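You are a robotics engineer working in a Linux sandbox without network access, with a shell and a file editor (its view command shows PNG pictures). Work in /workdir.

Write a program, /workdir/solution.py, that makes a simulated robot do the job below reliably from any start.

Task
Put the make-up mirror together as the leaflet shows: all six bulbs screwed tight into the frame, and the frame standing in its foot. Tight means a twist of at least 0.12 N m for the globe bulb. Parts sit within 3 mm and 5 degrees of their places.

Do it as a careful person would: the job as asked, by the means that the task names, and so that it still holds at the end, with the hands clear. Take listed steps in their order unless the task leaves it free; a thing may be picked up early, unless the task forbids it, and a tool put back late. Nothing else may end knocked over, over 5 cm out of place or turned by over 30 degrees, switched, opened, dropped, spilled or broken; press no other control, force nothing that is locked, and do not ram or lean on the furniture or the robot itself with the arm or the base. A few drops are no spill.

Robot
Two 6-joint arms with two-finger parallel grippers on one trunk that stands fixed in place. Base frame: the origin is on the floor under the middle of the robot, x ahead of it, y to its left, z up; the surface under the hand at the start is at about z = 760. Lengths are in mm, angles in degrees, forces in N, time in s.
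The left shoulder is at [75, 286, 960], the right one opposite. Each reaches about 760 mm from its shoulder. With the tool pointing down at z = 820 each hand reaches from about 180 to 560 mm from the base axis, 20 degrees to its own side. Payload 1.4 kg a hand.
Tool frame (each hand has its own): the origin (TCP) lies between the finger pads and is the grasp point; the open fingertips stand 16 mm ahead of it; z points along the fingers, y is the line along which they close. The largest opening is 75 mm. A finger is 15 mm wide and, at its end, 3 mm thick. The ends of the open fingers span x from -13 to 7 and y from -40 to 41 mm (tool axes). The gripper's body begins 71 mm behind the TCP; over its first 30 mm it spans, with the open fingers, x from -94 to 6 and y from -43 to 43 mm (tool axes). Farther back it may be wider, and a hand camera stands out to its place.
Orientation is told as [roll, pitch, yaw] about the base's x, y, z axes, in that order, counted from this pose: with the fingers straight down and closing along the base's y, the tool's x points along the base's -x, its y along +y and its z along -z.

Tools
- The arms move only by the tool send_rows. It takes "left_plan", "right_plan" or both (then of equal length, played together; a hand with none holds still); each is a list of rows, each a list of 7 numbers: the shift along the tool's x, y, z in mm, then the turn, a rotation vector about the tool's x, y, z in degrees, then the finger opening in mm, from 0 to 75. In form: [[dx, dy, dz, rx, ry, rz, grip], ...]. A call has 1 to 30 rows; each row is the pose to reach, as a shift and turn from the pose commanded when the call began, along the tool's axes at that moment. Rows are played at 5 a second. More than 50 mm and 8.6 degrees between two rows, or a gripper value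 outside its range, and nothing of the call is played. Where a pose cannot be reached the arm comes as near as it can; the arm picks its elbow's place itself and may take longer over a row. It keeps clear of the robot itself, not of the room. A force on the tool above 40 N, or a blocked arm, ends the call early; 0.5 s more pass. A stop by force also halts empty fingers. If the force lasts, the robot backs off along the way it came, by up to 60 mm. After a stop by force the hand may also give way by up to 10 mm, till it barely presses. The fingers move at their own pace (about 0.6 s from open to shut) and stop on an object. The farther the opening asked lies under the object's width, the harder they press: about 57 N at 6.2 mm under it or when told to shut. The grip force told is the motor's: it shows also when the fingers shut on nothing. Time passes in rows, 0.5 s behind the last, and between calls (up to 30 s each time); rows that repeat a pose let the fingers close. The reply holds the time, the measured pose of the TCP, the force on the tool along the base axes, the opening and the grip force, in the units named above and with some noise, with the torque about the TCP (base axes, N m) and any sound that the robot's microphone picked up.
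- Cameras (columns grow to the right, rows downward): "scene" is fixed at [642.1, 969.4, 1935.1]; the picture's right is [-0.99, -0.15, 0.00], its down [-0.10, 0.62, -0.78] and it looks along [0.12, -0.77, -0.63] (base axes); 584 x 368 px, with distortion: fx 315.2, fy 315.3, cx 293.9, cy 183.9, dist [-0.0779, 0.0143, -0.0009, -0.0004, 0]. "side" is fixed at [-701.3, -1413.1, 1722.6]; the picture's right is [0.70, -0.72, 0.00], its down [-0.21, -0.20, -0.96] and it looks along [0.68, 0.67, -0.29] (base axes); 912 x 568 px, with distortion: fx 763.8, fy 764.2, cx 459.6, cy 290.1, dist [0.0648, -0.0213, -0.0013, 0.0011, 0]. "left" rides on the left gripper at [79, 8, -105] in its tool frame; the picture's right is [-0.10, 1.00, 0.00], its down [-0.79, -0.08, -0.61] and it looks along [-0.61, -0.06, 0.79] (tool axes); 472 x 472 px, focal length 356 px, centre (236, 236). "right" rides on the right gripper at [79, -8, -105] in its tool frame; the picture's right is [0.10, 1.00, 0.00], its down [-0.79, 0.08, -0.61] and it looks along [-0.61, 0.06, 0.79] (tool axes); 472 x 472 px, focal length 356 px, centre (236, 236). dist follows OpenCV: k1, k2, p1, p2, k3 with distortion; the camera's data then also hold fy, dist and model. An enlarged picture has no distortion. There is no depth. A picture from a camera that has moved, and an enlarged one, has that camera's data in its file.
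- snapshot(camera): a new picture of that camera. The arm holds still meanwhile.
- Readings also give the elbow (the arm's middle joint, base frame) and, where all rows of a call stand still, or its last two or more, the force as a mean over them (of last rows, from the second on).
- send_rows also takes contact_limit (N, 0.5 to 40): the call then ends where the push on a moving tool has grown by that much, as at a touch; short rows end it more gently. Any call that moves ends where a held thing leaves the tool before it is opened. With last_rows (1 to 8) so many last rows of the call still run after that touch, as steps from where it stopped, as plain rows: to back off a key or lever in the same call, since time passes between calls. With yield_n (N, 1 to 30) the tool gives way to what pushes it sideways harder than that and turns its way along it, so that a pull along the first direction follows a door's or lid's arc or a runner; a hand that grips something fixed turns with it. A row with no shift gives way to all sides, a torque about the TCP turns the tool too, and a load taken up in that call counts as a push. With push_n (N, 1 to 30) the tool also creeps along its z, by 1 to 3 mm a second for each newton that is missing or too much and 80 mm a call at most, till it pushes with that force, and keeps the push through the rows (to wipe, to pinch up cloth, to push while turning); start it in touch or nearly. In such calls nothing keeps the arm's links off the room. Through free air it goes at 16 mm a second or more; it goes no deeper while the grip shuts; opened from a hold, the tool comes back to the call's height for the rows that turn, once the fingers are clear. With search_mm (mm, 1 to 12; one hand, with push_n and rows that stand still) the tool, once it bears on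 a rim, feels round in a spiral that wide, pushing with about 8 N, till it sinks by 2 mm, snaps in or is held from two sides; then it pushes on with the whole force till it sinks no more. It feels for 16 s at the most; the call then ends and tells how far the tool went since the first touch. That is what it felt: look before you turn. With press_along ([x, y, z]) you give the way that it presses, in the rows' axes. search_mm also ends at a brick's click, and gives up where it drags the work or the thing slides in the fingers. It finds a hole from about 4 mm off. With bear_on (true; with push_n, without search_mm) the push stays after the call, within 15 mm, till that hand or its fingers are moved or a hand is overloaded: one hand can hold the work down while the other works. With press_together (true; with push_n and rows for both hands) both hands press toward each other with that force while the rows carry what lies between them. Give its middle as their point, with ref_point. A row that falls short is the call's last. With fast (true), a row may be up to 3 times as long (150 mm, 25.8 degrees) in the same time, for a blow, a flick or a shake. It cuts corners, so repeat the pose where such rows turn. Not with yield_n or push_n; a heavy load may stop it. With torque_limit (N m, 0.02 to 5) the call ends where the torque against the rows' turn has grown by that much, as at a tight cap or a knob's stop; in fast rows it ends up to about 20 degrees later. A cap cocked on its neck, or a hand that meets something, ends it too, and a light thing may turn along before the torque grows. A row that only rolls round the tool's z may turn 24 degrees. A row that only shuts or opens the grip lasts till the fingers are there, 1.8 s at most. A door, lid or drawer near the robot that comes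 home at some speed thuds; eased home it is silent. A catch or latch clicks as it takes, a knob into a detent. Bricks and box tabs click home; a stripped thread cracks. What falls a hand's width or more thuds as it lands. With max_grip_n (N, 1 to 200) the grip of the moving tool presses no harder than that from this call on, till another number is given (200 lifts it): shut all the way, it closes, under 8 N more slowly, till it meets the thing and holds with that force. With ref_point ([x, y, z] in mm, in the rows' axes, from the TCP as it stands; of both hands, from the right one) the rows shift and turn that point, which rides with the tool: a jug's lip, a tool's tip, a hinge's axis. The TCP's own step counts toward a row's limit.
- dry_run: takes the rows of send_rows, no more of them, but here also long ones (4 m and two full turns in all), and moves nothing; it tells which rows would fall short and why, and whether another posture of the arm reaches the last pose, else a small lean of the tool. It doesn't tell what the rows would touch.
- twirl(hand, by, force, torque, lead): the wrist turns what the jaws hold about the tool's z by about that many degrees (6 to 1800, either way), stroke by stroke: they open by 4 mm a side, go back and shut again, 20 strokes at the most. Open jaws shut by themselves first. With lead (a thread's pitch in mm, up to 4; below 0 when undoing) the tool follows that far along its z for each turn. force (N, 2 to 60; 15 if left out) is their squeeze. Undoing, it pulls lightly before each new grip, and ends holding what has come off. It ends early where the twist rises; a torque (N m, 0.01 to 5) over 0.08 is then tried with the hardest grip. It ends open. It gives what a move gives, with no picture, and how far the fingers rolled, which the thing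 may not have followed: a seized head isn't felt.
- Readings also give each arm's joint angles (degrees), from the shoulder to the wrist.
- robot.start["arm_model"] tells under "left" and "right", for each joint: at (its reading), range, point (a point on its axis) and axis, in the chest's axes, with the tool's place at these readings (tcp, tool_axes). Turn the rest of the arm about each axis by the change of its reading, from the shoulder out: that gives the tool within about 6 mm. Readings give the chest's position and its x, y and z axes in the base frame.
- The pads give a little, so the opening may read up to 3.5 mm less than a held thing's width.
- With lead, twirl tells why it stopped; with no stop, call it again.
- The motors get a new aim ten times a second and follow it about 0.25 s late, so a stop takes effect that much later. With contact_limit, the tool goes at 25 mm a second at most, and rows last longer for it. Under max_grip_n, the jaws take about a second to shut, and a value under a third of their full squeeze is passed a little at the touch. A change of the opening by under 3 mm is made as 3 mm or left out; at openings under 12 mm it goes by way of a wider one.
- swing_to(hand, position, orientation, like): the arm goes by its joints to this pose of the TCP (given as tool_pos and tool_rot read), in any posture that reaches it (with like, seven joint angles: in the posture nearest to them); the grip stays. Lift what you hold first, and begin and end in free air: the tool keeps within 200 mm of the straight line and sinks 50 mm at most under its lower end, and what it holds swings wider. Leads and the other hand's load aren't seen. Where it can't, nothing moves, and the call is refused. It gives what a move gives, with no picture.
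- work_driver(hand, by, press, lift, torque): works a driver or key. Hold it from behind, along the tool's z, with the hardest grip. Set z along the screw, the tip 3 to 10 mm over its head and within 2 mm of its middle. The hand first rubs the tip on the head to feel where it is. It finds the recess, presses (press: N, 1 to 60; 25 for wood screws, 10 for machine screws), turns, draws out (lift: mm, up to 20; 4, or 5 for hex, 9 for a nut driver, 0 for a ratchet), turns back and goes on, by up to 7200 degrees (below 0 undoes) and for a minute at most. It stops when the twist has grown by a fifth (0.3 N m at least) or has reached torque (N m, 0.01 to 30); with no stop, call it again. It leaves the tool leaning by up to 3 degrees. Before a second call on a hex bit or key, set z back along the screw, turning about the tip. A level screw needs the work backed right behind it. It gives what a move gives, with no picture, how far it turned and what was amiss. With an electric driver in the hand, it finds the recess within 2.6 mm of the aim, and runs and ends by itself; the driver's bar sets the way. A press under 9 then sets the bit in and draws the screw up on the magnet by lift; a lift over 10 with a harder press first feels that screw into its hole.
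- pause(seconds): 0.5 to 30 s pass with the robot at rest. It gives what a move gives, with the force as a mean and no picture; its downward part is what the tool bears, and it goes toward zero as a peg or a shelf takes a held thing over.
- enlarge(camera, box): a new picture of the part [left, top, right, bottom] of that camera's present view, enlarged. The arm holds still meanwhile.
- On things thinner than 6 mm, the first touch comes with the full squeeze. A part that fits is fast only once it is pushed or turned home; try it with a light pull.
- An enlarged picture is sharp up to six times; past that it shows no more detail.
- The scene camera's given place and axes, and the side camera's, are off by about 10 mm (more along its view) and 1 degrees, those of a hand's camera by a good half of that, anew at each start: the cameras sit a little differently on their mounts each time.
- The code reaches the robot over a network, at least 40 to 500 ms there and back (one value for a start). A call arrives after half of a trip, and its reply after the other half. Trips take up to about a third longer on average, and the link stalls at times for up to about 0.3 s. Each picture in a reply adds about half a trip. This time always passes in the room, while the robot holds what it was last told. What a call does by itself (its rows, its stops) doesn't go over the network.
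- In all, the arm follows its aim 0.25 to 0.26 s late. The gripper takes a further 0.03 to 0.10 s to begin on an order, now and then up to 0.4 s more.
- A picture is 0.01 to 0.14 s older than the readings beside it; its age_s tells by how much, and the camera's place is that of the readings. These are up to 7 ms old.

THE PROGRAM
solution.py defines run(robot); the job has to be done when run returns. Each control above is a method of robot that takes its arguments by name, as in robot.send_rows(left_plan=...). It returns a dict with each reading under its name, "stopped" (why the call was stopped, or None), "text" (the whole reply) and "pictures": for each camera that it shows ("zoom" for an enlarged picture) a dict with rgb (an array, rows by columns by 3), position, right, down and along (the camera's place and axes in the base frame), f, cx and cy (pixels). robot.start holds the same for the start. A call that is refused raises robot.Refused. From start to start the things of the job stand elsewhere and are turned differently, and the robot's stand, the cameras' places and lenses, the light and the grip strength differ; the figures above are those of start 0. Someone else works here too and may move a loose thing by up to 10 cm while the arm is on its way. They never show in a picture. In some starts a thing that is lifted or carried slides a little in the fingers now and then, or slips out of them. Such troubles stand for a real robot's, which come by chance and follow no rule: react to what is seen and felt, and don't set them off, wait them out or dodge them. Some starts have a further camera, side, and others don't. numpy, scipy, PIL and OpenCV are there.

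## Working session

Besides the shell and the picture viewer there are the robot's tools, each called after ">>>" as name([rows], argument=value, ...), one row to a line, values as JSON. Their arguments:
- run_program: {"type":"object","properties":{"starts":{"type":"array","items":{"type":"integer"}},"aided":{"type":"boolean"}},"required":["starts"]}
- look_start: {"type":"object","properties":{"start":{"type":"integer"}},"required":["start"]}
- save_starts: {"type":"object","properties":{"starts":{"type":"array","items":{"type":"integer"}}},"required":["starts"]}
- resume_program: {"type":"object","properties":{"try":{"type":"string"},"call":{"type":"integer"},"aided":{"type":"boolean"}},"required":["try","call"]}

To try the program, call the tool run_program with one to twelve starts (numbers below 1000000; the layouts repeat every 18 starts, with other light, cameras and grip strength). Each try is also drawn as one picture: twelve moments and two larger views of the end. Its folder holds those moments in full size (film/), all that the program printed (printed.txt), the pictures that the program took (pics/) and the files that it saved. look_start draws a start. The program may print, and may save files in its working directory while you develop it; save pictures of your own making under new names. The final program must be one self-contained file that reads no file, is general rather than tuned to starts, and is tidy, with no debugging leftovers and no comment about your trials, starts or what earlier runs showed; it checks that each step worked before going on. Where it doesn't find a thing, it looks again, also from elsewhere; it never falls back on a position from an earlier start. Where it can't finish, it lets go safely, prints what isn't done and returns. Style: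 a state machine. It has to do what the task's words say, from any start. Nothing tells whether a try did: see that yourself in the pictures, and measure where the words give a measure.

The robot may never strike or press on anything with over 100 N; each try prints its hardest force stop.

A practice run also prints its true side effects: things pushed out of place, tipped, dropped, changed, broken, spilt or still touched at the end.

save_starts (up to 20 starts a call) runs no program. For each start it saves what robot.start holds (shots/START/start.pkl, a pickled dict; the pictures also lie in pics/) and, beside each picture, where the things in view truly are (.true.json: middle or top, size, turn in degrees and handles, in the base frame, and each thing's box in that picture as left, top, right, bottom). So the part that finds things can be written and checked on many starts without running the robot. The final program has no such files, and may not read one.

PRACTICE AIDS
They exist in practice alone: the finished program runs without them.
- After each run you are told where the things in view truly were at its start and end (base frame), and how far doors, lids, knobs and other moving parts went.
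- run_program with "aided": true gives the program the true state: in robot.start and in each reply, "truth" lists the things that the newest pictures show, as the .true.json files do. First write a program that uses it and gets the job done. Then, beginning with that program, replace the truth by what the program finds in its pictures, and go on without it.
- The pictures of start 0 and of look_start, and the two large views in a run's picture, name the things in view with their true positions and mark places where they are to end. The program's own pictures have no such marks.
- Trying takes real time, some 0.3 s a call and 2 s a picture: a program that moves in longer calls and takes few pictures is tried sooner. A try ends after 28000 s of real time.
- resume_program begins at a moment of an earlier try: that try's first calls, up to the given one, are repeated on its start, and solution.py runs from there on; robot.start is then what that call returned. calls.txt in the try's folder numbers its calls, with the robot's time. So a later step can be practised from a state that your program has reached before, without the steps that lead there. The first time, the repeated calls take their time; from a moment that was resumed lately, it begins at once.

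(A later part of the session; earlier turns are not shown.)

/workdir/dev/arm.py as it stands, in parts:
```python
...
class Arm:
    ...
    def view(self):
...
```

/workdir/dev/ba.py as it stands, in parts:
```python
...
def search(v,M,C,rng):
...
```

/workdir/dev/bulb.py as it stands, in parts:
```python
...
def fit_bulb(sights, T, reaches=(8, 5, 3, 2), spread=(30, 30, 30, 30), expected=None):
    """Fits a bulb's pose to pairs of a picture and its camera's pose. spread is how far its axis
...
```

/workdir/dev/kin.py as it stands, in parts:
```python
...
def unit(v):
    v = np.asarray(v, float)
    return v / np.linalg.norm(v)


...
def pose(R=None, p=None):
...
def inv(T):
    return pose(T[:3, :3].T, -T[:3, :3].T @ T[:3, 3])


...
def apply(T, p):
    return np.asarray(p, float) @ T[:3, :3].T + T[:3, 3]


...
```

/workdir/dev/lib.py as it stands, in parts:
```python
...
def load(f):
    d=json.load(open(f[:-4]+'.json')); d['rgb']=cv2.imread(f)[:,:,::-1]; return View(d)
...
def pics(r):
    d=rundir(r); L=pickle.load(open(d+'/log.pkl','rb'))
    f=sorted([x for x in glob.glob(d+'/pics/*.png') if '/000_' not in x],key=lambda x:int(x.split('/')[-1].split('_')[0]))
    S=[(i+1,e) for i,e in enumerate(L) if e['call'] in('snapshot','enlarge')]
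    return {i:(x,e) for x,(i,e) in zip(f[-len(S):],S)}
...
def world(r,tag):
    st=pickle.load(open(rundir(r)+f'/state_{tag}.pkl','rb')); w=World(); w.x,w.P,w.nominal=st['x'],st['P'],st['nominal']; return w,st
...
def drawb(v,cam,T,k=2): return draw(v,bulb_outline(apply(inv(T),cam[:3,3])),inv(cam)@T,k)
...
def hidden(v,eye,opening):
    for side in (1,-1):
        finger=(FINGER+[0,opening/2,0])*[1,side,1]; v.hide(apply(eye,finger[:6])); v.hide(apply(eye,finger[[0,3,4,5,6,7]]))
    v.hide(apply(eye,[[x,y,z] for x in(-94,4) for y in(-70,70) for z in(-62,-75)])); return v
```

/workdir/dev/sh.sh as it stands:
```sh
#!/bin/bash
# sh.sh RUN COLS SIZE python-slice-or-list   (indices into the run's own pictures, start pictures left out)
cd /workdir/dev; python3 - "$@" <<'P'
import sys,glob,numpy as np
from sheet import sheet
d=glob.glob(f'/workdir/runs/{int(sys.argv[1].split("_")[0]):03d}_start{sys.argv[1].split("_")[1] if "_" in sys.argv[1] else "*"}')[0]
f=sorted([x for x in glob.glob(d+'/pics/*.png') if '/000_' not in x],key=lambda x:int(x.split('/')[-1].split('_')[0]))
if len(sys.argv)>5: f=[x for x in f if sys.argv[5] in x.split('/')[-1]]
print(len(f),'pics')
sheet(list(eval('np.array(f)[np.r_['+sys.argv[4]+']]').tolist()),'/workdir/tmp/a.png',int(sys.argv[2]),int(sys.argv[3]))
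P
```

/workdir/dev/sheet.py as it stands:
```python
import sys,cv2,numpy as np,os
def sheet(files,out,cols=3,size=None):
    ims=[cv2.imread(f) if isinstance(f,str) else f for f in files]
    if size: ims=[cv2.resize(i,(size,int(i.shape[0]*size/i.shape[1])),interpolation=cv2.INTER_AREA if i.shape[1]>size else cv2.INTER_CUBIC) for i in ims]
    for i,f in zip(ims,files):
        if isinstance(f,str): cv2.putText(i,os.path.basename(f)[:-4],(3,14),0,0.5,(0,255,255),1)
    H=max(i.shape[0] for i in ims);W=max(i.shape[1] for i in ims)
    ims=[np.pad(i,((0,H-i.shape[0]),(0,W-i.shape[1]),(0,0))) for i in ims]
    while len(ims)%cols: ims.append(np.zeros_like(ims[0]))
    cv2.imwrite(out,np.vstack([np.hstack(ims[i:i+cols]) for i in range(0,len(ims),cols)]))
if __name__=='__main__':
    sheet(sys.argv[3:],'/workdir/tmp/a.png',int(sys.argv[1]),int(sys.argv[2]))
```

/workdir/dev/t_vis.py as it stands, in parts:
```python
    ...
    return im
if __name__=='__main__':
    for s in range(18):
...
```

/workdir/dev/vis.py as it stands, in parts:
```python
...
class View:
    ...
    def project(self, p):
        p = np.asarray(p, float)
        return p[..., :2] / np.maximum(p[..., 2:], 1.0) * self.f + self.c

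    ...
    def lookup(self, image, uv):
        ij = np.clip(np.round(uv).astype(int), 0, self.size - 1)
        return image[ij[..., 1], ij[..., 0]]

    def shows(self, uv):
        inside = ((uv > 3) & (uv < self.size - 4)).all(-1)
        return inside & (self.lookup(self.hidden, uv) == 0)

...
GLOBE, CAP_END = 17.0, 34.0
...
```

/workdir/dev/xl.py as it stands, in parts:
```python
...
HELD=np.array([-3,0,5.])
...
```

>>> resume_program(try="018_start0", call=264, aided=true)

```text
start 0: the program crashed; ended at 473 s after 78 calls; force stops 0; side effects: glam bulb0 is still touched; picture: runs/019_start0/film.png
truly, at the start (base frame, mm): pink mirror frame middle [415.0, -308.0, 818.0], turned 180.0 degrees; globe bulb middle [417.0, 321.0, 782.0], turned 10.0 degrees; globe bulb middle [315.0, 122.0, 783.0], turned -58.0 degrees; globe bulb middle [320.0, 279.0, 785.0], turned 38.0 degrees; globe bulb middle [499.0, 134.0, 783.0], turned 52.0 degrees; globe bulb middle [381.0, -57.0, 786.0], turned 96.0 degrees; globe bulb middle [317.0, -59.0, 786.0], turned -93.0 degrees; mirror kit board middle [415.0, -70.0, 782.0], turned -90.0 degrees; pink mirror foot middle [475.0, -70.0, 785.0], turned -90.0 degrees; mirror kit leaflet middle [643.0, -70.0, 893.0], turned -90.0 degrees
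truly, at the end (base frame, mm): pink mirror frame middle [476.0, -69.0, 905.0], turned -92.0 degrees; globe bulb middle [450.0, 0.0, 858.0], turned -95.0 degrees; globe bulb middle [316.0, 122.0, 783.0], turned -58.0 degrees; globe bulb middle [320.0, 279.0, 785.0], turned 38.0 degrees; globe bulb middle [499.0, 134.0, 783.0], turned 52.0 degrees; globe bulb middle [382.0, -57.0, 786.0], turned 96.0 degrees; globe bulb middle [317.0, -59.0, 786.0], turned -93.0 degrees; mirror kit board middle [415.0, -70.0, 782.0], turned -90.0 degrees; pink mirror foot middle [480.0, -69.0, 785.0], turned -92.0 degrees; mirror kit leaflet middle [643.0, -70.0, 893.0], turned -90.0 degrees; lipstick cap middle [788.0, -44.0, 806.0], turned 174.0 degrees; lipstick cap middle [787.0, -69.0, 816.0], turned 172.0 degrees; eye pencil middle [769.0, -168.0, 835.0], turned -89.0 degrees; lipstick cap middle [812.0, -47.0, 808.0], turned 169.0 degrees; lip crayon middle [794.0, -167.0, 827.0], turned -91.0 degrees; blusher brush middle [814.0, -171.0, 833.0], turned -89.0 degrees
g left the tool; the commanded pose is now the measured one
  r-10 #68 t=458.6 left [415.63  -5.55 823.58] [ 3.01  2.75 -0.21 -9.83 12.95 -6.1 ] lag [0. 0. 0. 0. 0. 0.] F [1.4, 0.3, 0.5] M [0.02, 0.01, -0.01] open 0.0 14.0
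  r10 #69 t=460.5 left [414.18   4.62 827.16] [  6.9    3.89  -0.18 -11.28  23.01  -2.52] lag [ 0.19  0.28 -1.7  -2.26  0.47 -0.46] F [-3.7, 5.5, 0.4] M [-0.05, -0.01, 0.01] open 0.0 14.1
    end frame [ 0.22  3.57 -2.14 11.29 -0.2  -0.53] 0.76 foot [  7.69  10.33   4.91  18.73  56.51 -47.12] 0.43
  open #71 t=461.8 left [419.39  -2.71 833.74] [ 5.14  2.38 -0.17 -6.07 15.68  4.06] lag [ 0.15  0.36 -1.08 -0.5   0.25 -0.29] F [-1.6, 1.1, -1.3] M [-0.08, 0.01, 0.04] open 44.5 0.1
GRIP 8 27.8 6.7
  # 77 send_rows STOP stopped in row 3 (left hand): the held thing left the tool; the commanded pose is now the measured one stopped in row 3 (left hand): the held thing left the tool; the commanded pose is now the measured one
  r-30 #77 t=473.2 left [416.77 -20.17 830.28] [-4.72  1.09  0.3  -4.24  3.76 -6.03] lag [0. 0. 0. 0. 0. 0.] F [-0.2, 1.3, 0.0] M [0.04, 0.05, 0.02] open 0.0 0.0
KEEP end call 77
Traceback (most recent call last):
  File "solution.py", line 761, in run
    try: main(g)
         ~~~~^^^
  File "solution.py", line 813, in main
    L.follow([L.solve(at(p,r)) for r in np.linspace(r0,r0+20,5)[1:]],touching=True,hold=2); g.show(L,f'  r{r0+20}',at(p,r0+20))
    ~~~~~~~~^^^^^^^^^^^^^^^^^^^^^^^^^^^^^^^^^^^^^^^^^^^^^^^^^^^^^^^^^^^^^^^^^^^^^^^^^^^^^^
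  File "solution.py", line 669, in follow
    return self.play(aims + aims[-1:] * hold, **options)
           ~~~~~~~~~^^^^^^^^^^^^^^^^^^^^^^^^^^^^^^^^^^^^
  File "solution.py", line 652, in play
    stopped = self.link.call('send_rows', **{f'{self.hand}_plan': plan}, **options)['stopped']
              ~~~~~~~~~~~~~~^^^^^^^^^^^^^^^^^^^^^^^^^^^^^^^^^^^^^^^^^^^^^^^^^^^^^^^
  File "solution.py", line 713, in call
    r=super().call(name,**kw)
  File "solution.py", line 585, in call
    reply = getattr(self.robot, name)(**arguments)
Refused: row 1 steps farther than a row can; nothing moved
```

```bash
cd /workdir/dev; cut -c1-210 ../runs/019_start0/printed.txt | head -70; ./sh.sh 19 4 400 '0:12' left
```

```text
sync #1 t=356.5 left [421.13  -3.12 854.33]  lag [-0.09  0.05  0.05 -0.1  -0.12  0.07] F [0.3, -0.5, 0.9] M [0.0, -0.01, 0.03] open 44.2 0.0
sync #2 t=357.4 right [ 351.88 -233.41 1026.29]  lag [-0.02  0.01 -0.01  0.02 -0.01 -0.03] F [1.1, 0.3, 0.5] M [-0.01, 0.0, -0.02] open 74.9 0.1
    rest frame [-0.09  0.94  0.49  2.11 -1.06 -0.48] 0.72 foot [-0.84 -0.42  0.33 -1.68 -7.82  2.64] 0.39
GRIP 0 44.2 0.1
  r-30 #9 t=364.9 left [423.29  -2.15 852.83] [-0.17  0.34  0.39 -1.16  0.82 -2.09] lag [ 0.02 -0.71 -0.56  0.2   0.02 -0.63] F [-0.2, 1.5, -3.3] M [-0.1, 0.0, -0.02] open 44.2 0.1
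  r-10 #10 t=366.7 left [424.8   -2.73 857.23] [-0.9  -0.17  0.06  0.35  0.14  2.35] lag [ 0.3   0.89 -0.79  0.82  0.64 -0.38] F [-2.6, 4.1, 1.3] M [-0.13, 0.0, 0.03] open 44.2 0.0
  r10 #11 t=368.6 left [424.71  -2.35 855.57] [-0.44  0.17  0.11  0.26  0.42  0.69] lag [ 0.28  0.67 -0.43  0.08  0.61 -0.37] F [-1.6, 5.2, 0.9] M [-0.11, 0.01, -0.02] open 44.2 0.1
    end frame [-0.05  0.4   0.05  0.71 -1.1  -0.53] 0.70 foot [-0.45 -0.91  0.25 -0.78 -5.02  0.38] 0.39
  open #13 t=369.7 left [424.81  -2.45 855.58] [-0.44  0.17  0.11  0.36  0.32  0.7 ] lag [ 0.29  0.64 -0.39  0.07  0.61 -0.37] F [-1.4, 4.8, 0.6] M [-0.11, -0.02, -0.03] open 44.2 0.1
GRIP 4 32.3 6.2
  r-30 #18 t=378.9 left [424.17  -4.23 855.63] [-1.66 -0.16 -0.08  0.21 -1.62  1.1 ] lag [ 0.21 -0.41 -0.71  1.55  0.61 -0.69] F [-0.7, 2.0, -1.6] M [-0.14, -0.03, 0.0] open 32.3 5.6
  r-10 #19 t=380.7 left [424.76  -4.64 856.06] [-1.55 -0.31  0.03  0.8  -2.14  1.57] lag [ 0.15  0.88 -0.64  1.25  0.42 -0.49] F [-2.7, 5.4, 1.9] M [-0.23, -0.02, -0.04] open 32.3 6.0
  r10 #20 t=382.6 left [424.69  -5.33 856.66] [-2.14 -0.63  0.37  0.73 -2.92  2.17] lag [ 0.04  1.14 -0.72  1.28  0.18 -1.01] F [-3.2, 4.8, 1.9] M [-0.32, -0.04, -0.05] open 32.3 6.5
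    end frame [ 0.56  1.81 -0.72  4.78 -3.   -0.28] 0.73 foot [  4.58   9.65  11.66  12.86  32.35 -30.18] 0.33
  open #22 t=384.5 left [424.98  -5.24 857.35] [-2.31 -0.72  0.51  1.03 -2.84  2.86] lag [ 0.07  1.22 -0.71  1.27  0.12 -1.16] F [0.4, 0.2, -0.1] M [0.05, 0.0, 0.0] open 44.5 0.0
GRIP 4 32.6 6.7
  r-30 #28 t=395.0 left [420.81  -9.13 853.29] [-3.5  -0.88  0.31  1.33 -6.05  7.79] lag [ 0.09 -0.23 -0.24  2.26  0.91 -1.71] F [-1.2, 0.8, -2.3] M [-0.33, -0.05, -0.03] open 33.0 6.4
  r-10 #29 t=396.9 left [419.37  -6.72 848.5 ] [-2.25 -0.34  0.33 -0.11 -3.73  3.03] lag [ 0.13  1.01 -0.32  0.9   0.9  -1.25] F [-2.7, 3.6, 2.1] M [-0.28, -0.01, -0.06] open 32.6 3.2
  r10 #30 t=398.7 left [419.18  -3.12 843.93] [-1.24 -0.25  0.61 -0.29 -0.23 -1.53] lag [ 0.25  0.68 -0.45  0.56  0.55 -0.95] F [-1.8, 5.3, 2.1] M [-0.18, 0.01, -0.05] open 32.6 3.3
    end frame [-0.07 -0.72 -0.26 -1.49 -0.87 -0.48] 0.69 foot [ -5.89  -0.06  -1.56 -10.87 -36.62  26.26] 0.28
  open #32 t=400.1 left [418.97  -2.71 843.75] [-1.14 -0.16  0.59 -0.5   0.18 -1.72] lag [ 0.26  0.71 -0.49  0.45  0.59 -0.93] F [-1.4, 4.8, 1.7] M [-0.16, 0.02, -0.03] open 43.5 0.0
GRIP 6 32.3 9.3
  r-30 #38 t=410.8 left [423.59 -10.33 849.06] [-2.54 -0.58  0.27  1.54 -6.39  5.39] lag [ 0.02 -0.35 -0.15  1.68  1.14 -1.78] F [-0.6, 1.2, -2.9] M [-0.31, -0.05, 0.03] open 32.6 4.8
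  r-10 #39 t=412.7 left [422.85  -7.37 845.78] [-1.57 -0.62  0.27  0.8  -3.53  2.16] lag [ 0.13  0.77 -0.6   1.59  1.   -1.05] F [-2.6, 4.0, 2.0] M [-0.27, 0.0, -0.02] open 32.3 3.5
  r10 #40 t=414.5 left [424.03  -4.68 847.02] [-1.37 -0.96  0.97  1.98 -0.95  3.39] lag [ 0.32  1.06 -0.48  0.92  0.41 -1.28] F [-2.3, 4.2, 1.0] M [-0.11, -0.08, 0.13] open 32.6 4.8
    end frame [ 1.42  1.32 -0.56  3.68 -4.38 -0.05] 0.70 foot [  7.11   6.94   7.53  16.54  49.75 -43.94] 0.45
  # 42 send_rows  None left hand out of reach, approached as far as the arm can: row 1 (row 1: the arm can't take that pose from this posture; short by 0.0 mm and 3.0 degrees)
  open #42 t=416.7 left [424.81  -3.81 847.72] [-1.5  -1.05  1.2   2.76 -0.07  4.09] lag [ 0.45  1.16 -0.51  0.92  0.34 -1.39] F [0.8, -1.0, -0.5] M [0.01, -0.02, 0.05] open 43.5 0.0
GRIP 6 32.3 6.8
  r-30 #48 t=426.9 left [418.27 -11.81 848.18] [-2.81 -0.07 -0.47 -1.45 -4.33  8.24] lag [ 0.18 -1.38 -1.55  7.1   2.35 -3.54] F [1.8, 0.2, -3.2] M [-0.4, 0.03, -0.1] open 32.3 7.1
  r-10 #49 t=428.8 left [416.57  -5.88 848.77] [-1.46  0.28 -0.11 -3.14  1.49  8.87] lag [ 0.29  0.86 -2.04  5.35  1.97 -2.89] F [-1.6, 2.6, 1.6] M [-0.29, 0.0, -0.07] open 32.6 4.1
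  r10 #50 t=430.6 left [416.04  -4.68 850.96] [-1.5   0.74 -0.24 -3.67  2.59 11.06] lag [ 0.4   1.47 -2.09  4.5   2.5  -2.9 ] F [-0.2, 3.4, 0.0] M [-0.22, -0.02, 0.03] open 32.6 4.5
    end frame [ 1.38 -0.73 -0.29 -1.59 -4.51  0.05] 0.68 foot [ -5.24  -1.98  -1.25 -13.61 -48.12  34.56] 0.25
  open #52 t=432.0 left [414.8    0.83 849.74] [ 0.42  0.61  0.58 -4.92  8.11  9.84] lag [ 0.24  1.22 -1.95  3.21  0.99 -2.75] F [-0.6, 2.4, 1.5] M [-0.25, 0.0, -0.05] open 43.8 0.0
GRIP 0 43.8 0.0
  r-30 #57 t=440.6 left [415.31  -7.23 834.64] [ 0.16  0.06  0.68 -1.3   7.48  0.05] lag [ 0.26 -1.48 -1.97  5.28  0.82 -2.01] F [-0.2, 0.8, -2.4] M [-0.15, -0.03, 0.01] open 43.8 0.1
  r-10 #58 t=442.4 left [414.43  -3.1  836.43] [ 0.88  0.19  0.82 -2.18 11.51  1.87] lag [ 0.37  0.35 -2.34  4.31  0.62 -1.77] F [-1.3, 2.9, 0.2] M [-0.12, 0.0, 0.0] open 43.8 0.1
  r10 #59 t=444.2 left [413.81  -2.28 842.02] [ 0.69  0.44  0.71 -2.8  12.23  7.47] lag [ 0.43  1.28 -2.41  3.24  0.99 -2.06] F [-1.8, 3.9, 1.1] M [-0.08, -0.02, -0.05] open 43.8 0.1
    end frame [-0.06  1.27 -1.21  3.48 -0.95 -0.58] 0.70 foot [-0.7   0.5  -0.09 -0.58 -4.29 -0.41] 0.39
  open #61 t=445.4 left [413.81  -2.37 842.02] [ 0.69  0.44  0.71 -2.8  12.13  7.47] lag [ 0.42  1.27 -2.38  3.22  0.98 -2.07] F [-1.9, 5.1, 1.3] M [-0.14, 0.01, -0.01] open 43.8 0.0
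GRIP 8 30.1 5.3
  r-30 #67 t=455.8 left [421.38 -17.9  829.18] [-0.61  1.03 -0.84 -4.08  0.7  -0.53] lag [ 0.05 -1.62 -1.98  5.15  2.08 -2.56] F [0.0, -0.1, -0.1] M [-0.19, -0.03, -0.04] open 26.2 7.6
  # 68 send_rows STOP stopped in row 5 (left hand): the held thing left the tool; the commanded pose is now the measured one stopped in row 5 (left hand): the held thing left the tool; the commanded pose is now
  r-10 #68 t=458.6 left [415.63  -5.55 823.58] [ 3.01  2.75 -0.21 -9.83 12.95 -6.1 ] lag [0. 0. 0. 0. 0. 0.] F [1.4, 0.3, 0.5] M [0.02, 0.01, -0.01] open 0.0 14.0
  r10 #69 t=460.5 left [414.18   4.62 827.16] [  6.9    3.89  -0.18 -11.28  23.01  -2.52] lag [ 0.19  0.28 -1.7  -2.26  0.47 -0.46] F [-3.7, 5.5, 0.4] M [-0.05, -0.01, 0.01] open 0.0 14.1
    end frame [ 0.22  3.57 -2.14 11.29 -0.2  -0.53] 0.76 foot [  7.69  10.33   4.91  18.73  56.51 -47.12] 0.43
  open #71 t=461.8 left [419.39  -2.71 833.74] [ 5.14  2.38 -0.17 -6.07 15.68  4.06] lag [ 0.15  0.36 -1.08 -0.5   0.25 -0.29] F [-1.6, 1.1, -1.3] M [-0.08, 0.01, 0.04] open 44.5 0.1
GRIP 8 27.8 6.7
  # 77 send_rows STOP stopped in row 3 (left hand): the held thing left the tool; the commanded pose is now the measured one stopped in row 3 (left hand): the held thing left the tool; the commanded pose is now
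  r-30 #77 t=473.2 left [416.77 -20.17 830.28] [-4.72  1.09  0.3  -4.24  3.76 -6.03] lag [0. 0. 0. 0. 0. 0.] F [-0.2, 1.3, 0.0] M [0.04, 0.05, 0.02] open 0.0 0.0
KEEP end call 77
Traceback (most recent call last):
  File "solution.py", line 761, in run
    try: main(g)
         ~~~~^^^
  File "solution.py", line 813, in main
    L.follow([L.solve(at(p,r)) for r in np.linspace(r0,r0+20,5)[1:]],touching=True,hold=2); g.show(L,f'  r{r0+20}',at(p,r0+20))
    ~~~~~~~~^^^^^^^^^^^^^^^^^^^^^^^^^^^^^^^^^^^^^^^^^^^^^^^^^^^^^^^^^^^^^^^^^^^^^^^^^^^^^^
  File "solution.py", line 669, in follow
    return self.play(aims + aims[-1:] * hold, **options)
           ~~~~~~~~~^^^^^^^^^^^^^^^^^^^^^^^^^^^^^^^^^^^^
  File "solution.py", line 652, in play
    stopped = self.link.call('send_rows', **{f'{self.hand}_plan': plan}, **options)['stopped']
              ~~~~~~~~~~~~~~^^^^^^^^^^^^^^^^^^^^^^^^^^^^^^^^^^^^^^^^^^^^^^^^^^^^^^^
  File "solution.py", line 713, in call
    r=super().call(name,**kw)
10 picsTraceback (most recent call last):
  File "<stdin>", line 7, in <module>
  File "<string>", line 1, in <module>
IndexError: index 10 is out of bounds for axis 0 with size 10
```

View /workdir/tmp/a.png

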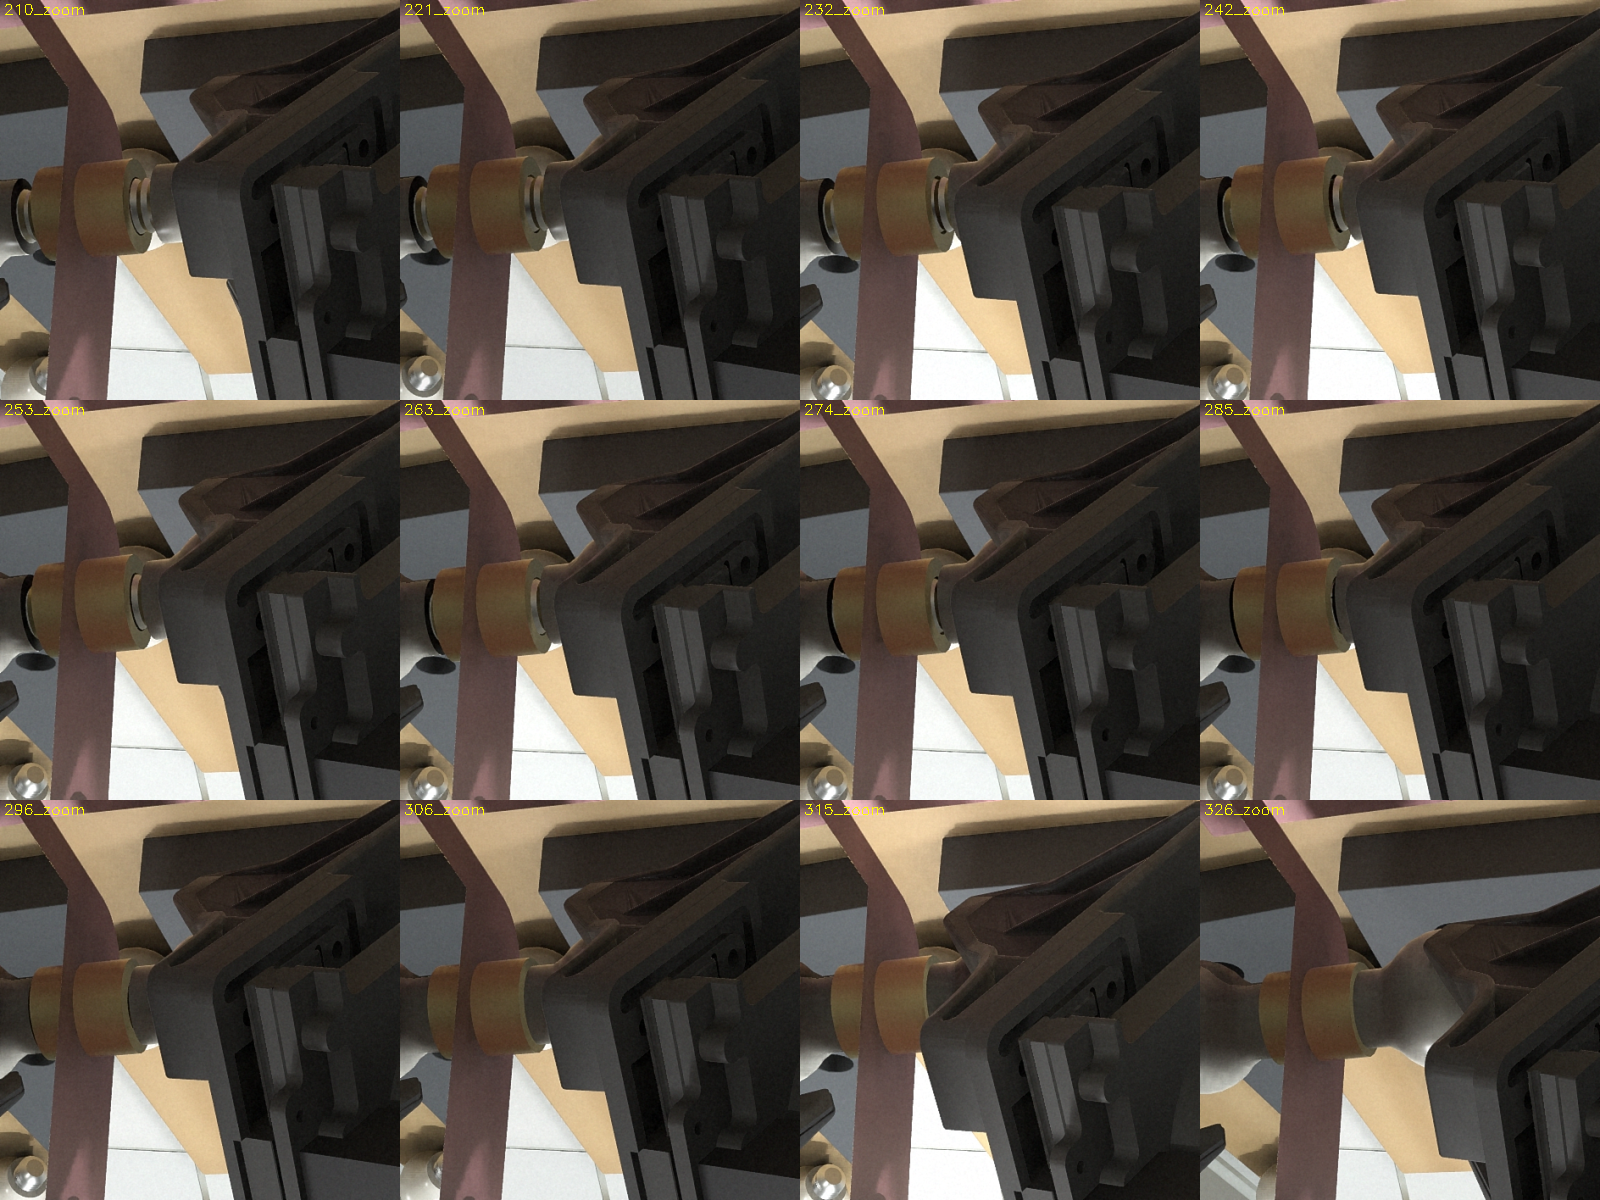

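```bash
cd /workdir/dev; ./sh.sh 19 4 472 '0:8' left
```

```text
10 pics
```

View /workdir/tmp/a.png

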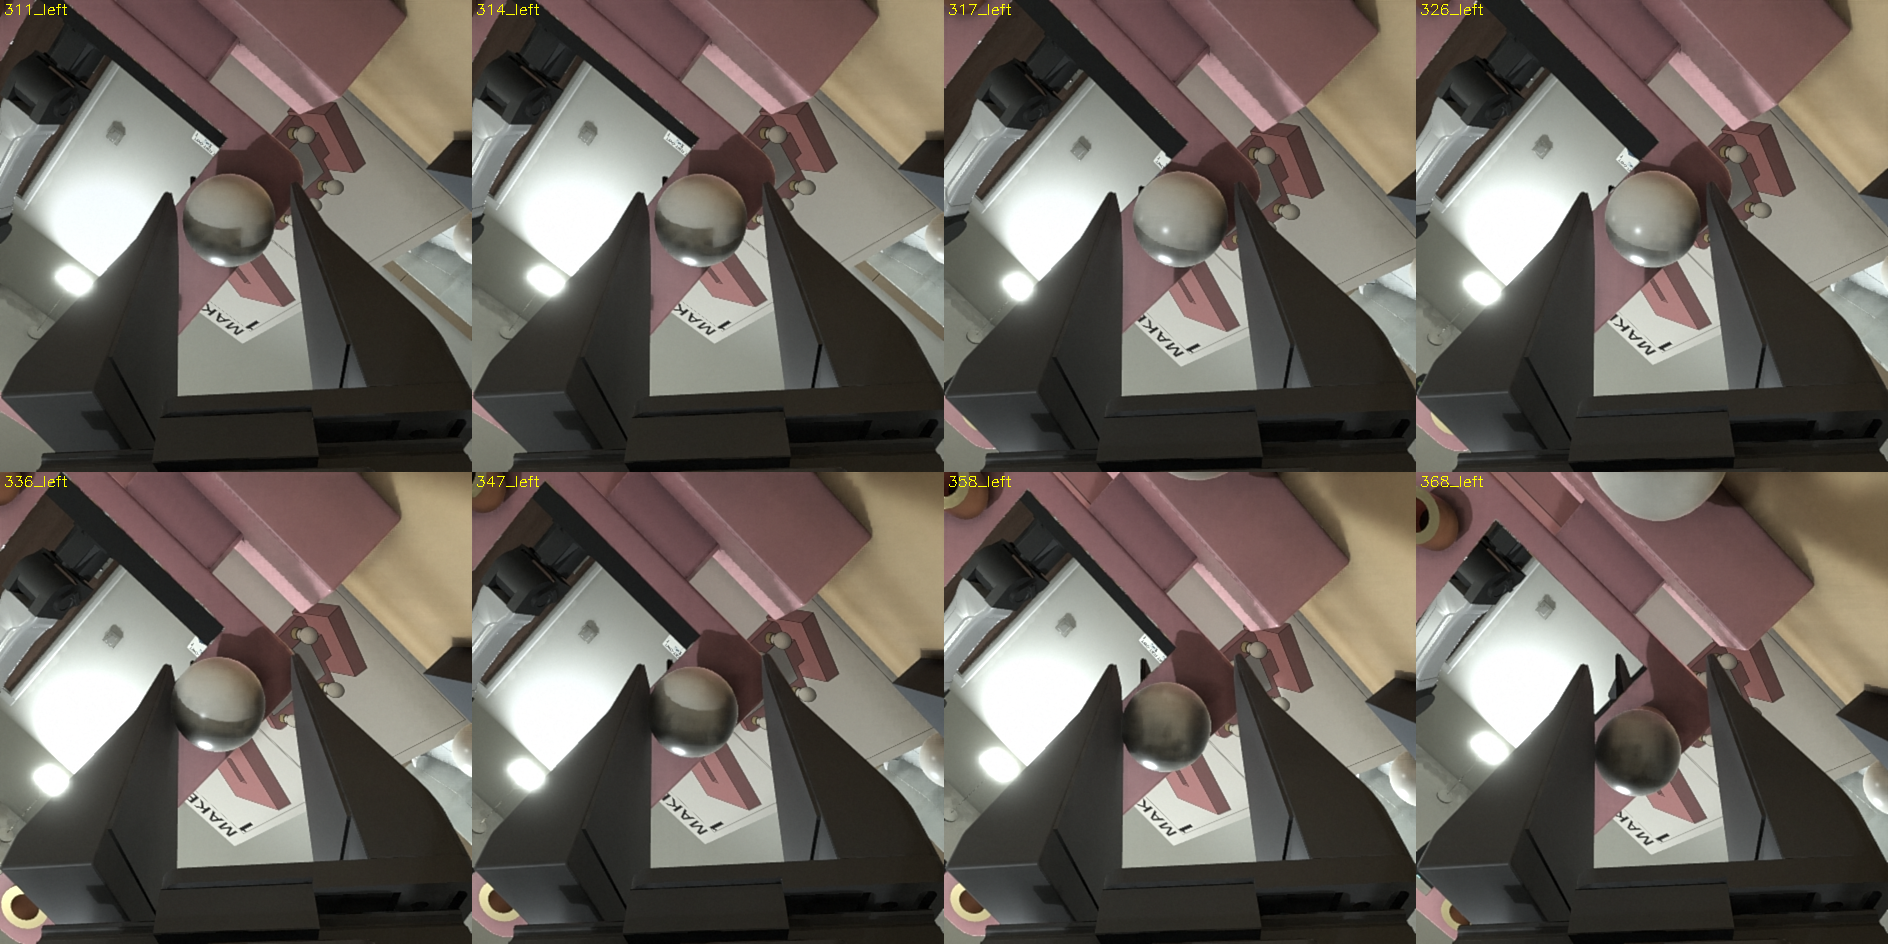

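```bash
cd /workdir/dev
cat > t2.py <<'P'
from lib import *
def tensor(view,blur=1.0):
    im=cv2.GaussianBlur(np.sqrt(view.rgb+8),(0,0),blur)
    gx=cv2.Sobel(im,cv2.CV_32F,1,0,ksize=3)/8; gy=cv2.Sobel(im,cv2.CV_32F,0,1,ksize=3)/8
    return np.stack([(gx*gx).sum(-1),(gx*gy).sum(-1),(gy*gy).sum(-1)],-1)
def edginess(view,G,uv,n):
    g=view.lookup(G,uv)
    across=g[...,0]*n[...,0]**2+2*g[...,1]*n[...,0]*n[...,1]+g[...,2]*n[...,1]**2
    total=g[...,0]+g[...,2]
    return np.clip((across-3*(total-across)),0,None)/(total+0.02)
def roundness(view,G,centres,count=40):
    d=np.linalg.norm(centres,axis=1)[:,None,None]; u=centres[:,None]/d
    e1=np.cross(u,Y); e1/=np.linalg.norm(e1,axis=-1,keepdims=True); e2=np.cross(u,e1)
    a=np.arange(count)[:,None]*2*np.pi/count
    n=np.cos(a)*e1+np.sin(a)*e2
    uv=view.project(centres[:,None]+n*GLOBE/np.sqrt(1-(GLOBE/d)**2))
    t=np.roll(uv,-1,1)-np.roll(uv,1,1); t/=np.linalg.norm(t,axis=-1,keepdims=True)
    sh=view.shows(uv)
    return (edginess(view,G,uv,t[...,::-1]*[1,-1])*sh).sum(1)/np.maximum(sh.sum(1),0.6*count)
def find_globe(view,p,across=8,deep=9):
    G=tensor(view); u=unit(p); e1=unit(np.cross(u,Y)); A=np.array([e1,np.cross(u,e1),u])
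    for k in (1,0.15):
        s=np.linspace(-1,1,25 if k==1 else 11)*across*k
        grid=np.stack(np.meshgrid(s,s,np.linspace(-1,1,9)*deep*max(k,0.3)),-1).reshape(-1,3)
        c=p+grid@A; sc=roundness(view,G,c); p=c[sc.argmax()]
    return p,sc.max()
if __name__=='__main__':
    w,st=world(17,'pushed'); eye=st['left']['eye']; ims=[]
    for r in(18,19):
      for i,(f,e) in pics(r).items():
        if 'left' not in f: continue
        v=hidden(load(f),eye,e['left_opening']); t=time.time()
        p,s=find_globe(v,apply(eye,HELD),12); T,s1,_=fit_bulb([(v,inv(eye))],pose(st['HB'][:3,:3],apply(inv(eye),p)),(2,2,1.5),spread=(.1,9,9,9))
        print(r,i,apply(inv(eye),p),f'{s:.2f}',T[:3,3],f'{s1:.2f} {time.time()-t:.2f}')
        ims.append(drawb(v,inv(eye),T,2)[300:650,300:650])
    ims=ims[-24:]
    cv2.imwrite('/workdir/tmp/a.png',np.vstack([np.hstack(ims[i:i+6]) for i in range(0,24,6)]))
P
python3 t2.py
```

```text
18 7 [-3.1   0.99  5.01] 0.86 [-3.77  0.95  5.68] 0.90 0.09
18 9 [0.2  0.67 6.23] 0.84 [-0.1   0.76  6.91] 0.94 0.08
18 17 [-3.36 -0.31  4.44] 0.88 [-3.45 -0.61  4.67] 0.92 0.08
18 19 [-1.06  1.17  8.41] 0.84 [-2.12  0.96 10.12] 0.90 0.08
18 27 [-2.29 -0.57  5.18] 0.86 [-1.55 -0.71  4.24] 0.87 0.08
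18 29 [-4.2  -1.15  7.92] 0.78 [-4.92 -1.16  8.65] 0.85 0.08
18 36 [-1.32 -0.48  6.16] 0.86 [-1.25 -0.61  5.49] 0.83 0.08
18 38 [-3.52 -2.09  8.33] 0.83 [-4.02 -2.01  8.57] 0.89 0.08
18 46 [-1.99 -0.26  4.87] 0.84 [-3.14 -0.43  5.62] 0.83 0.08
18 48 [-3.43  0.57  8.34] 0.84 [-3.57  0.83  8.77] 0.92 0.08
18 56 [-2.13 -0.56  5.58] 0.85 [-2.5  -0.53  5.45] 0.83 0.11
18 58 [-3.1  -1.04  7.61] 0.81 [-3.84 -0.8   8.12] 0.85 0.11
18 66 [-2.03  0.1   4.87] 0.86 [-2.77 -0.19  5.41] 0.88 0.12
18 68 [-2.55 -0.6   5.55] 0.80 [-4.25 -0.8   7.94] 0.85 0.11
18 76 [-3.71 -0.72  4.99] 0.84 [-3.56 -0.75  4.6 ] 0.82 0.09
18 78 [-1.91  1.73  8.41] 0.86 [-2.71  1.84  9.23] 0.90 0.09
18 86 [-6.15  0.69  4.75] 0.80 [-6.67  0.68  5.06] 0.83 0.10
18 88 [-1.14  2.91  6.56] 0.82 [-1.99  2.48  8.24] 0.91 0.10
18 95 [-3.04  0.35  6.11] 0.82 [-3.38  0.2   6.36] 0.85 0.10
18 97 [-4.66 -1.57  9.23] 0.77 [-4.4  -1.27  7.76] 0.85 0.10
18 104 [ 4.7  -0.58  4.06] 0.90 [ 3.95 -0.69  5.16] 0.86 0.10
18 106 [-10.42  -6.08   7.53] 0.74 [-10.42  -5.49   7.58] 0.74 0.09
18 114 [ 5.51 -4.2  16.8 ] 0.91 [ 4.28 -5.16 18.68] 0.98 0.08
18 116 [-5.49 -5.67  8.58] 0.81 [-6.12 -5.27  8.98] 0.87 0.08
19 3 [-4.66 -1.57  9.23] 0.77 [-4.53 -1.38  8.04] 0.83 0.08
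19 6 [-2.88  1.37  5.75] 0.78 [-2.28  1.59  5.06] 0.81 0.08
19 15 [-2.39  1.43  4.44] 0.82 [-1.81  1.76  4.38] 0.94 0.08
19 24 [-5.77 -4.92  2.63] 0.80 [-6.07 -5.22  3.09] 0.92 0.08
19 34 [-10.54  -5.42   4.17] 0.81 [-11.44  -5.17   5.49] 0.79 0.08
19 44 [-16.05  -5.96   2.7 ] 0.76 [-16.79  -5.21   3.17] 0.64 0.08
19 54 [-15.85   5.04  10.66] 0.36 [-15.11   5.96   9.56] 0.26 0.08
19 63 [11.39  7.51  2.29] 0.35 [11.94  7.45 -0.11] 0.25 0.08
19 73 [-4.61  4.19  7.79] 0.37 [-4.84  4.18  9.  ] 0.33 0.08
```

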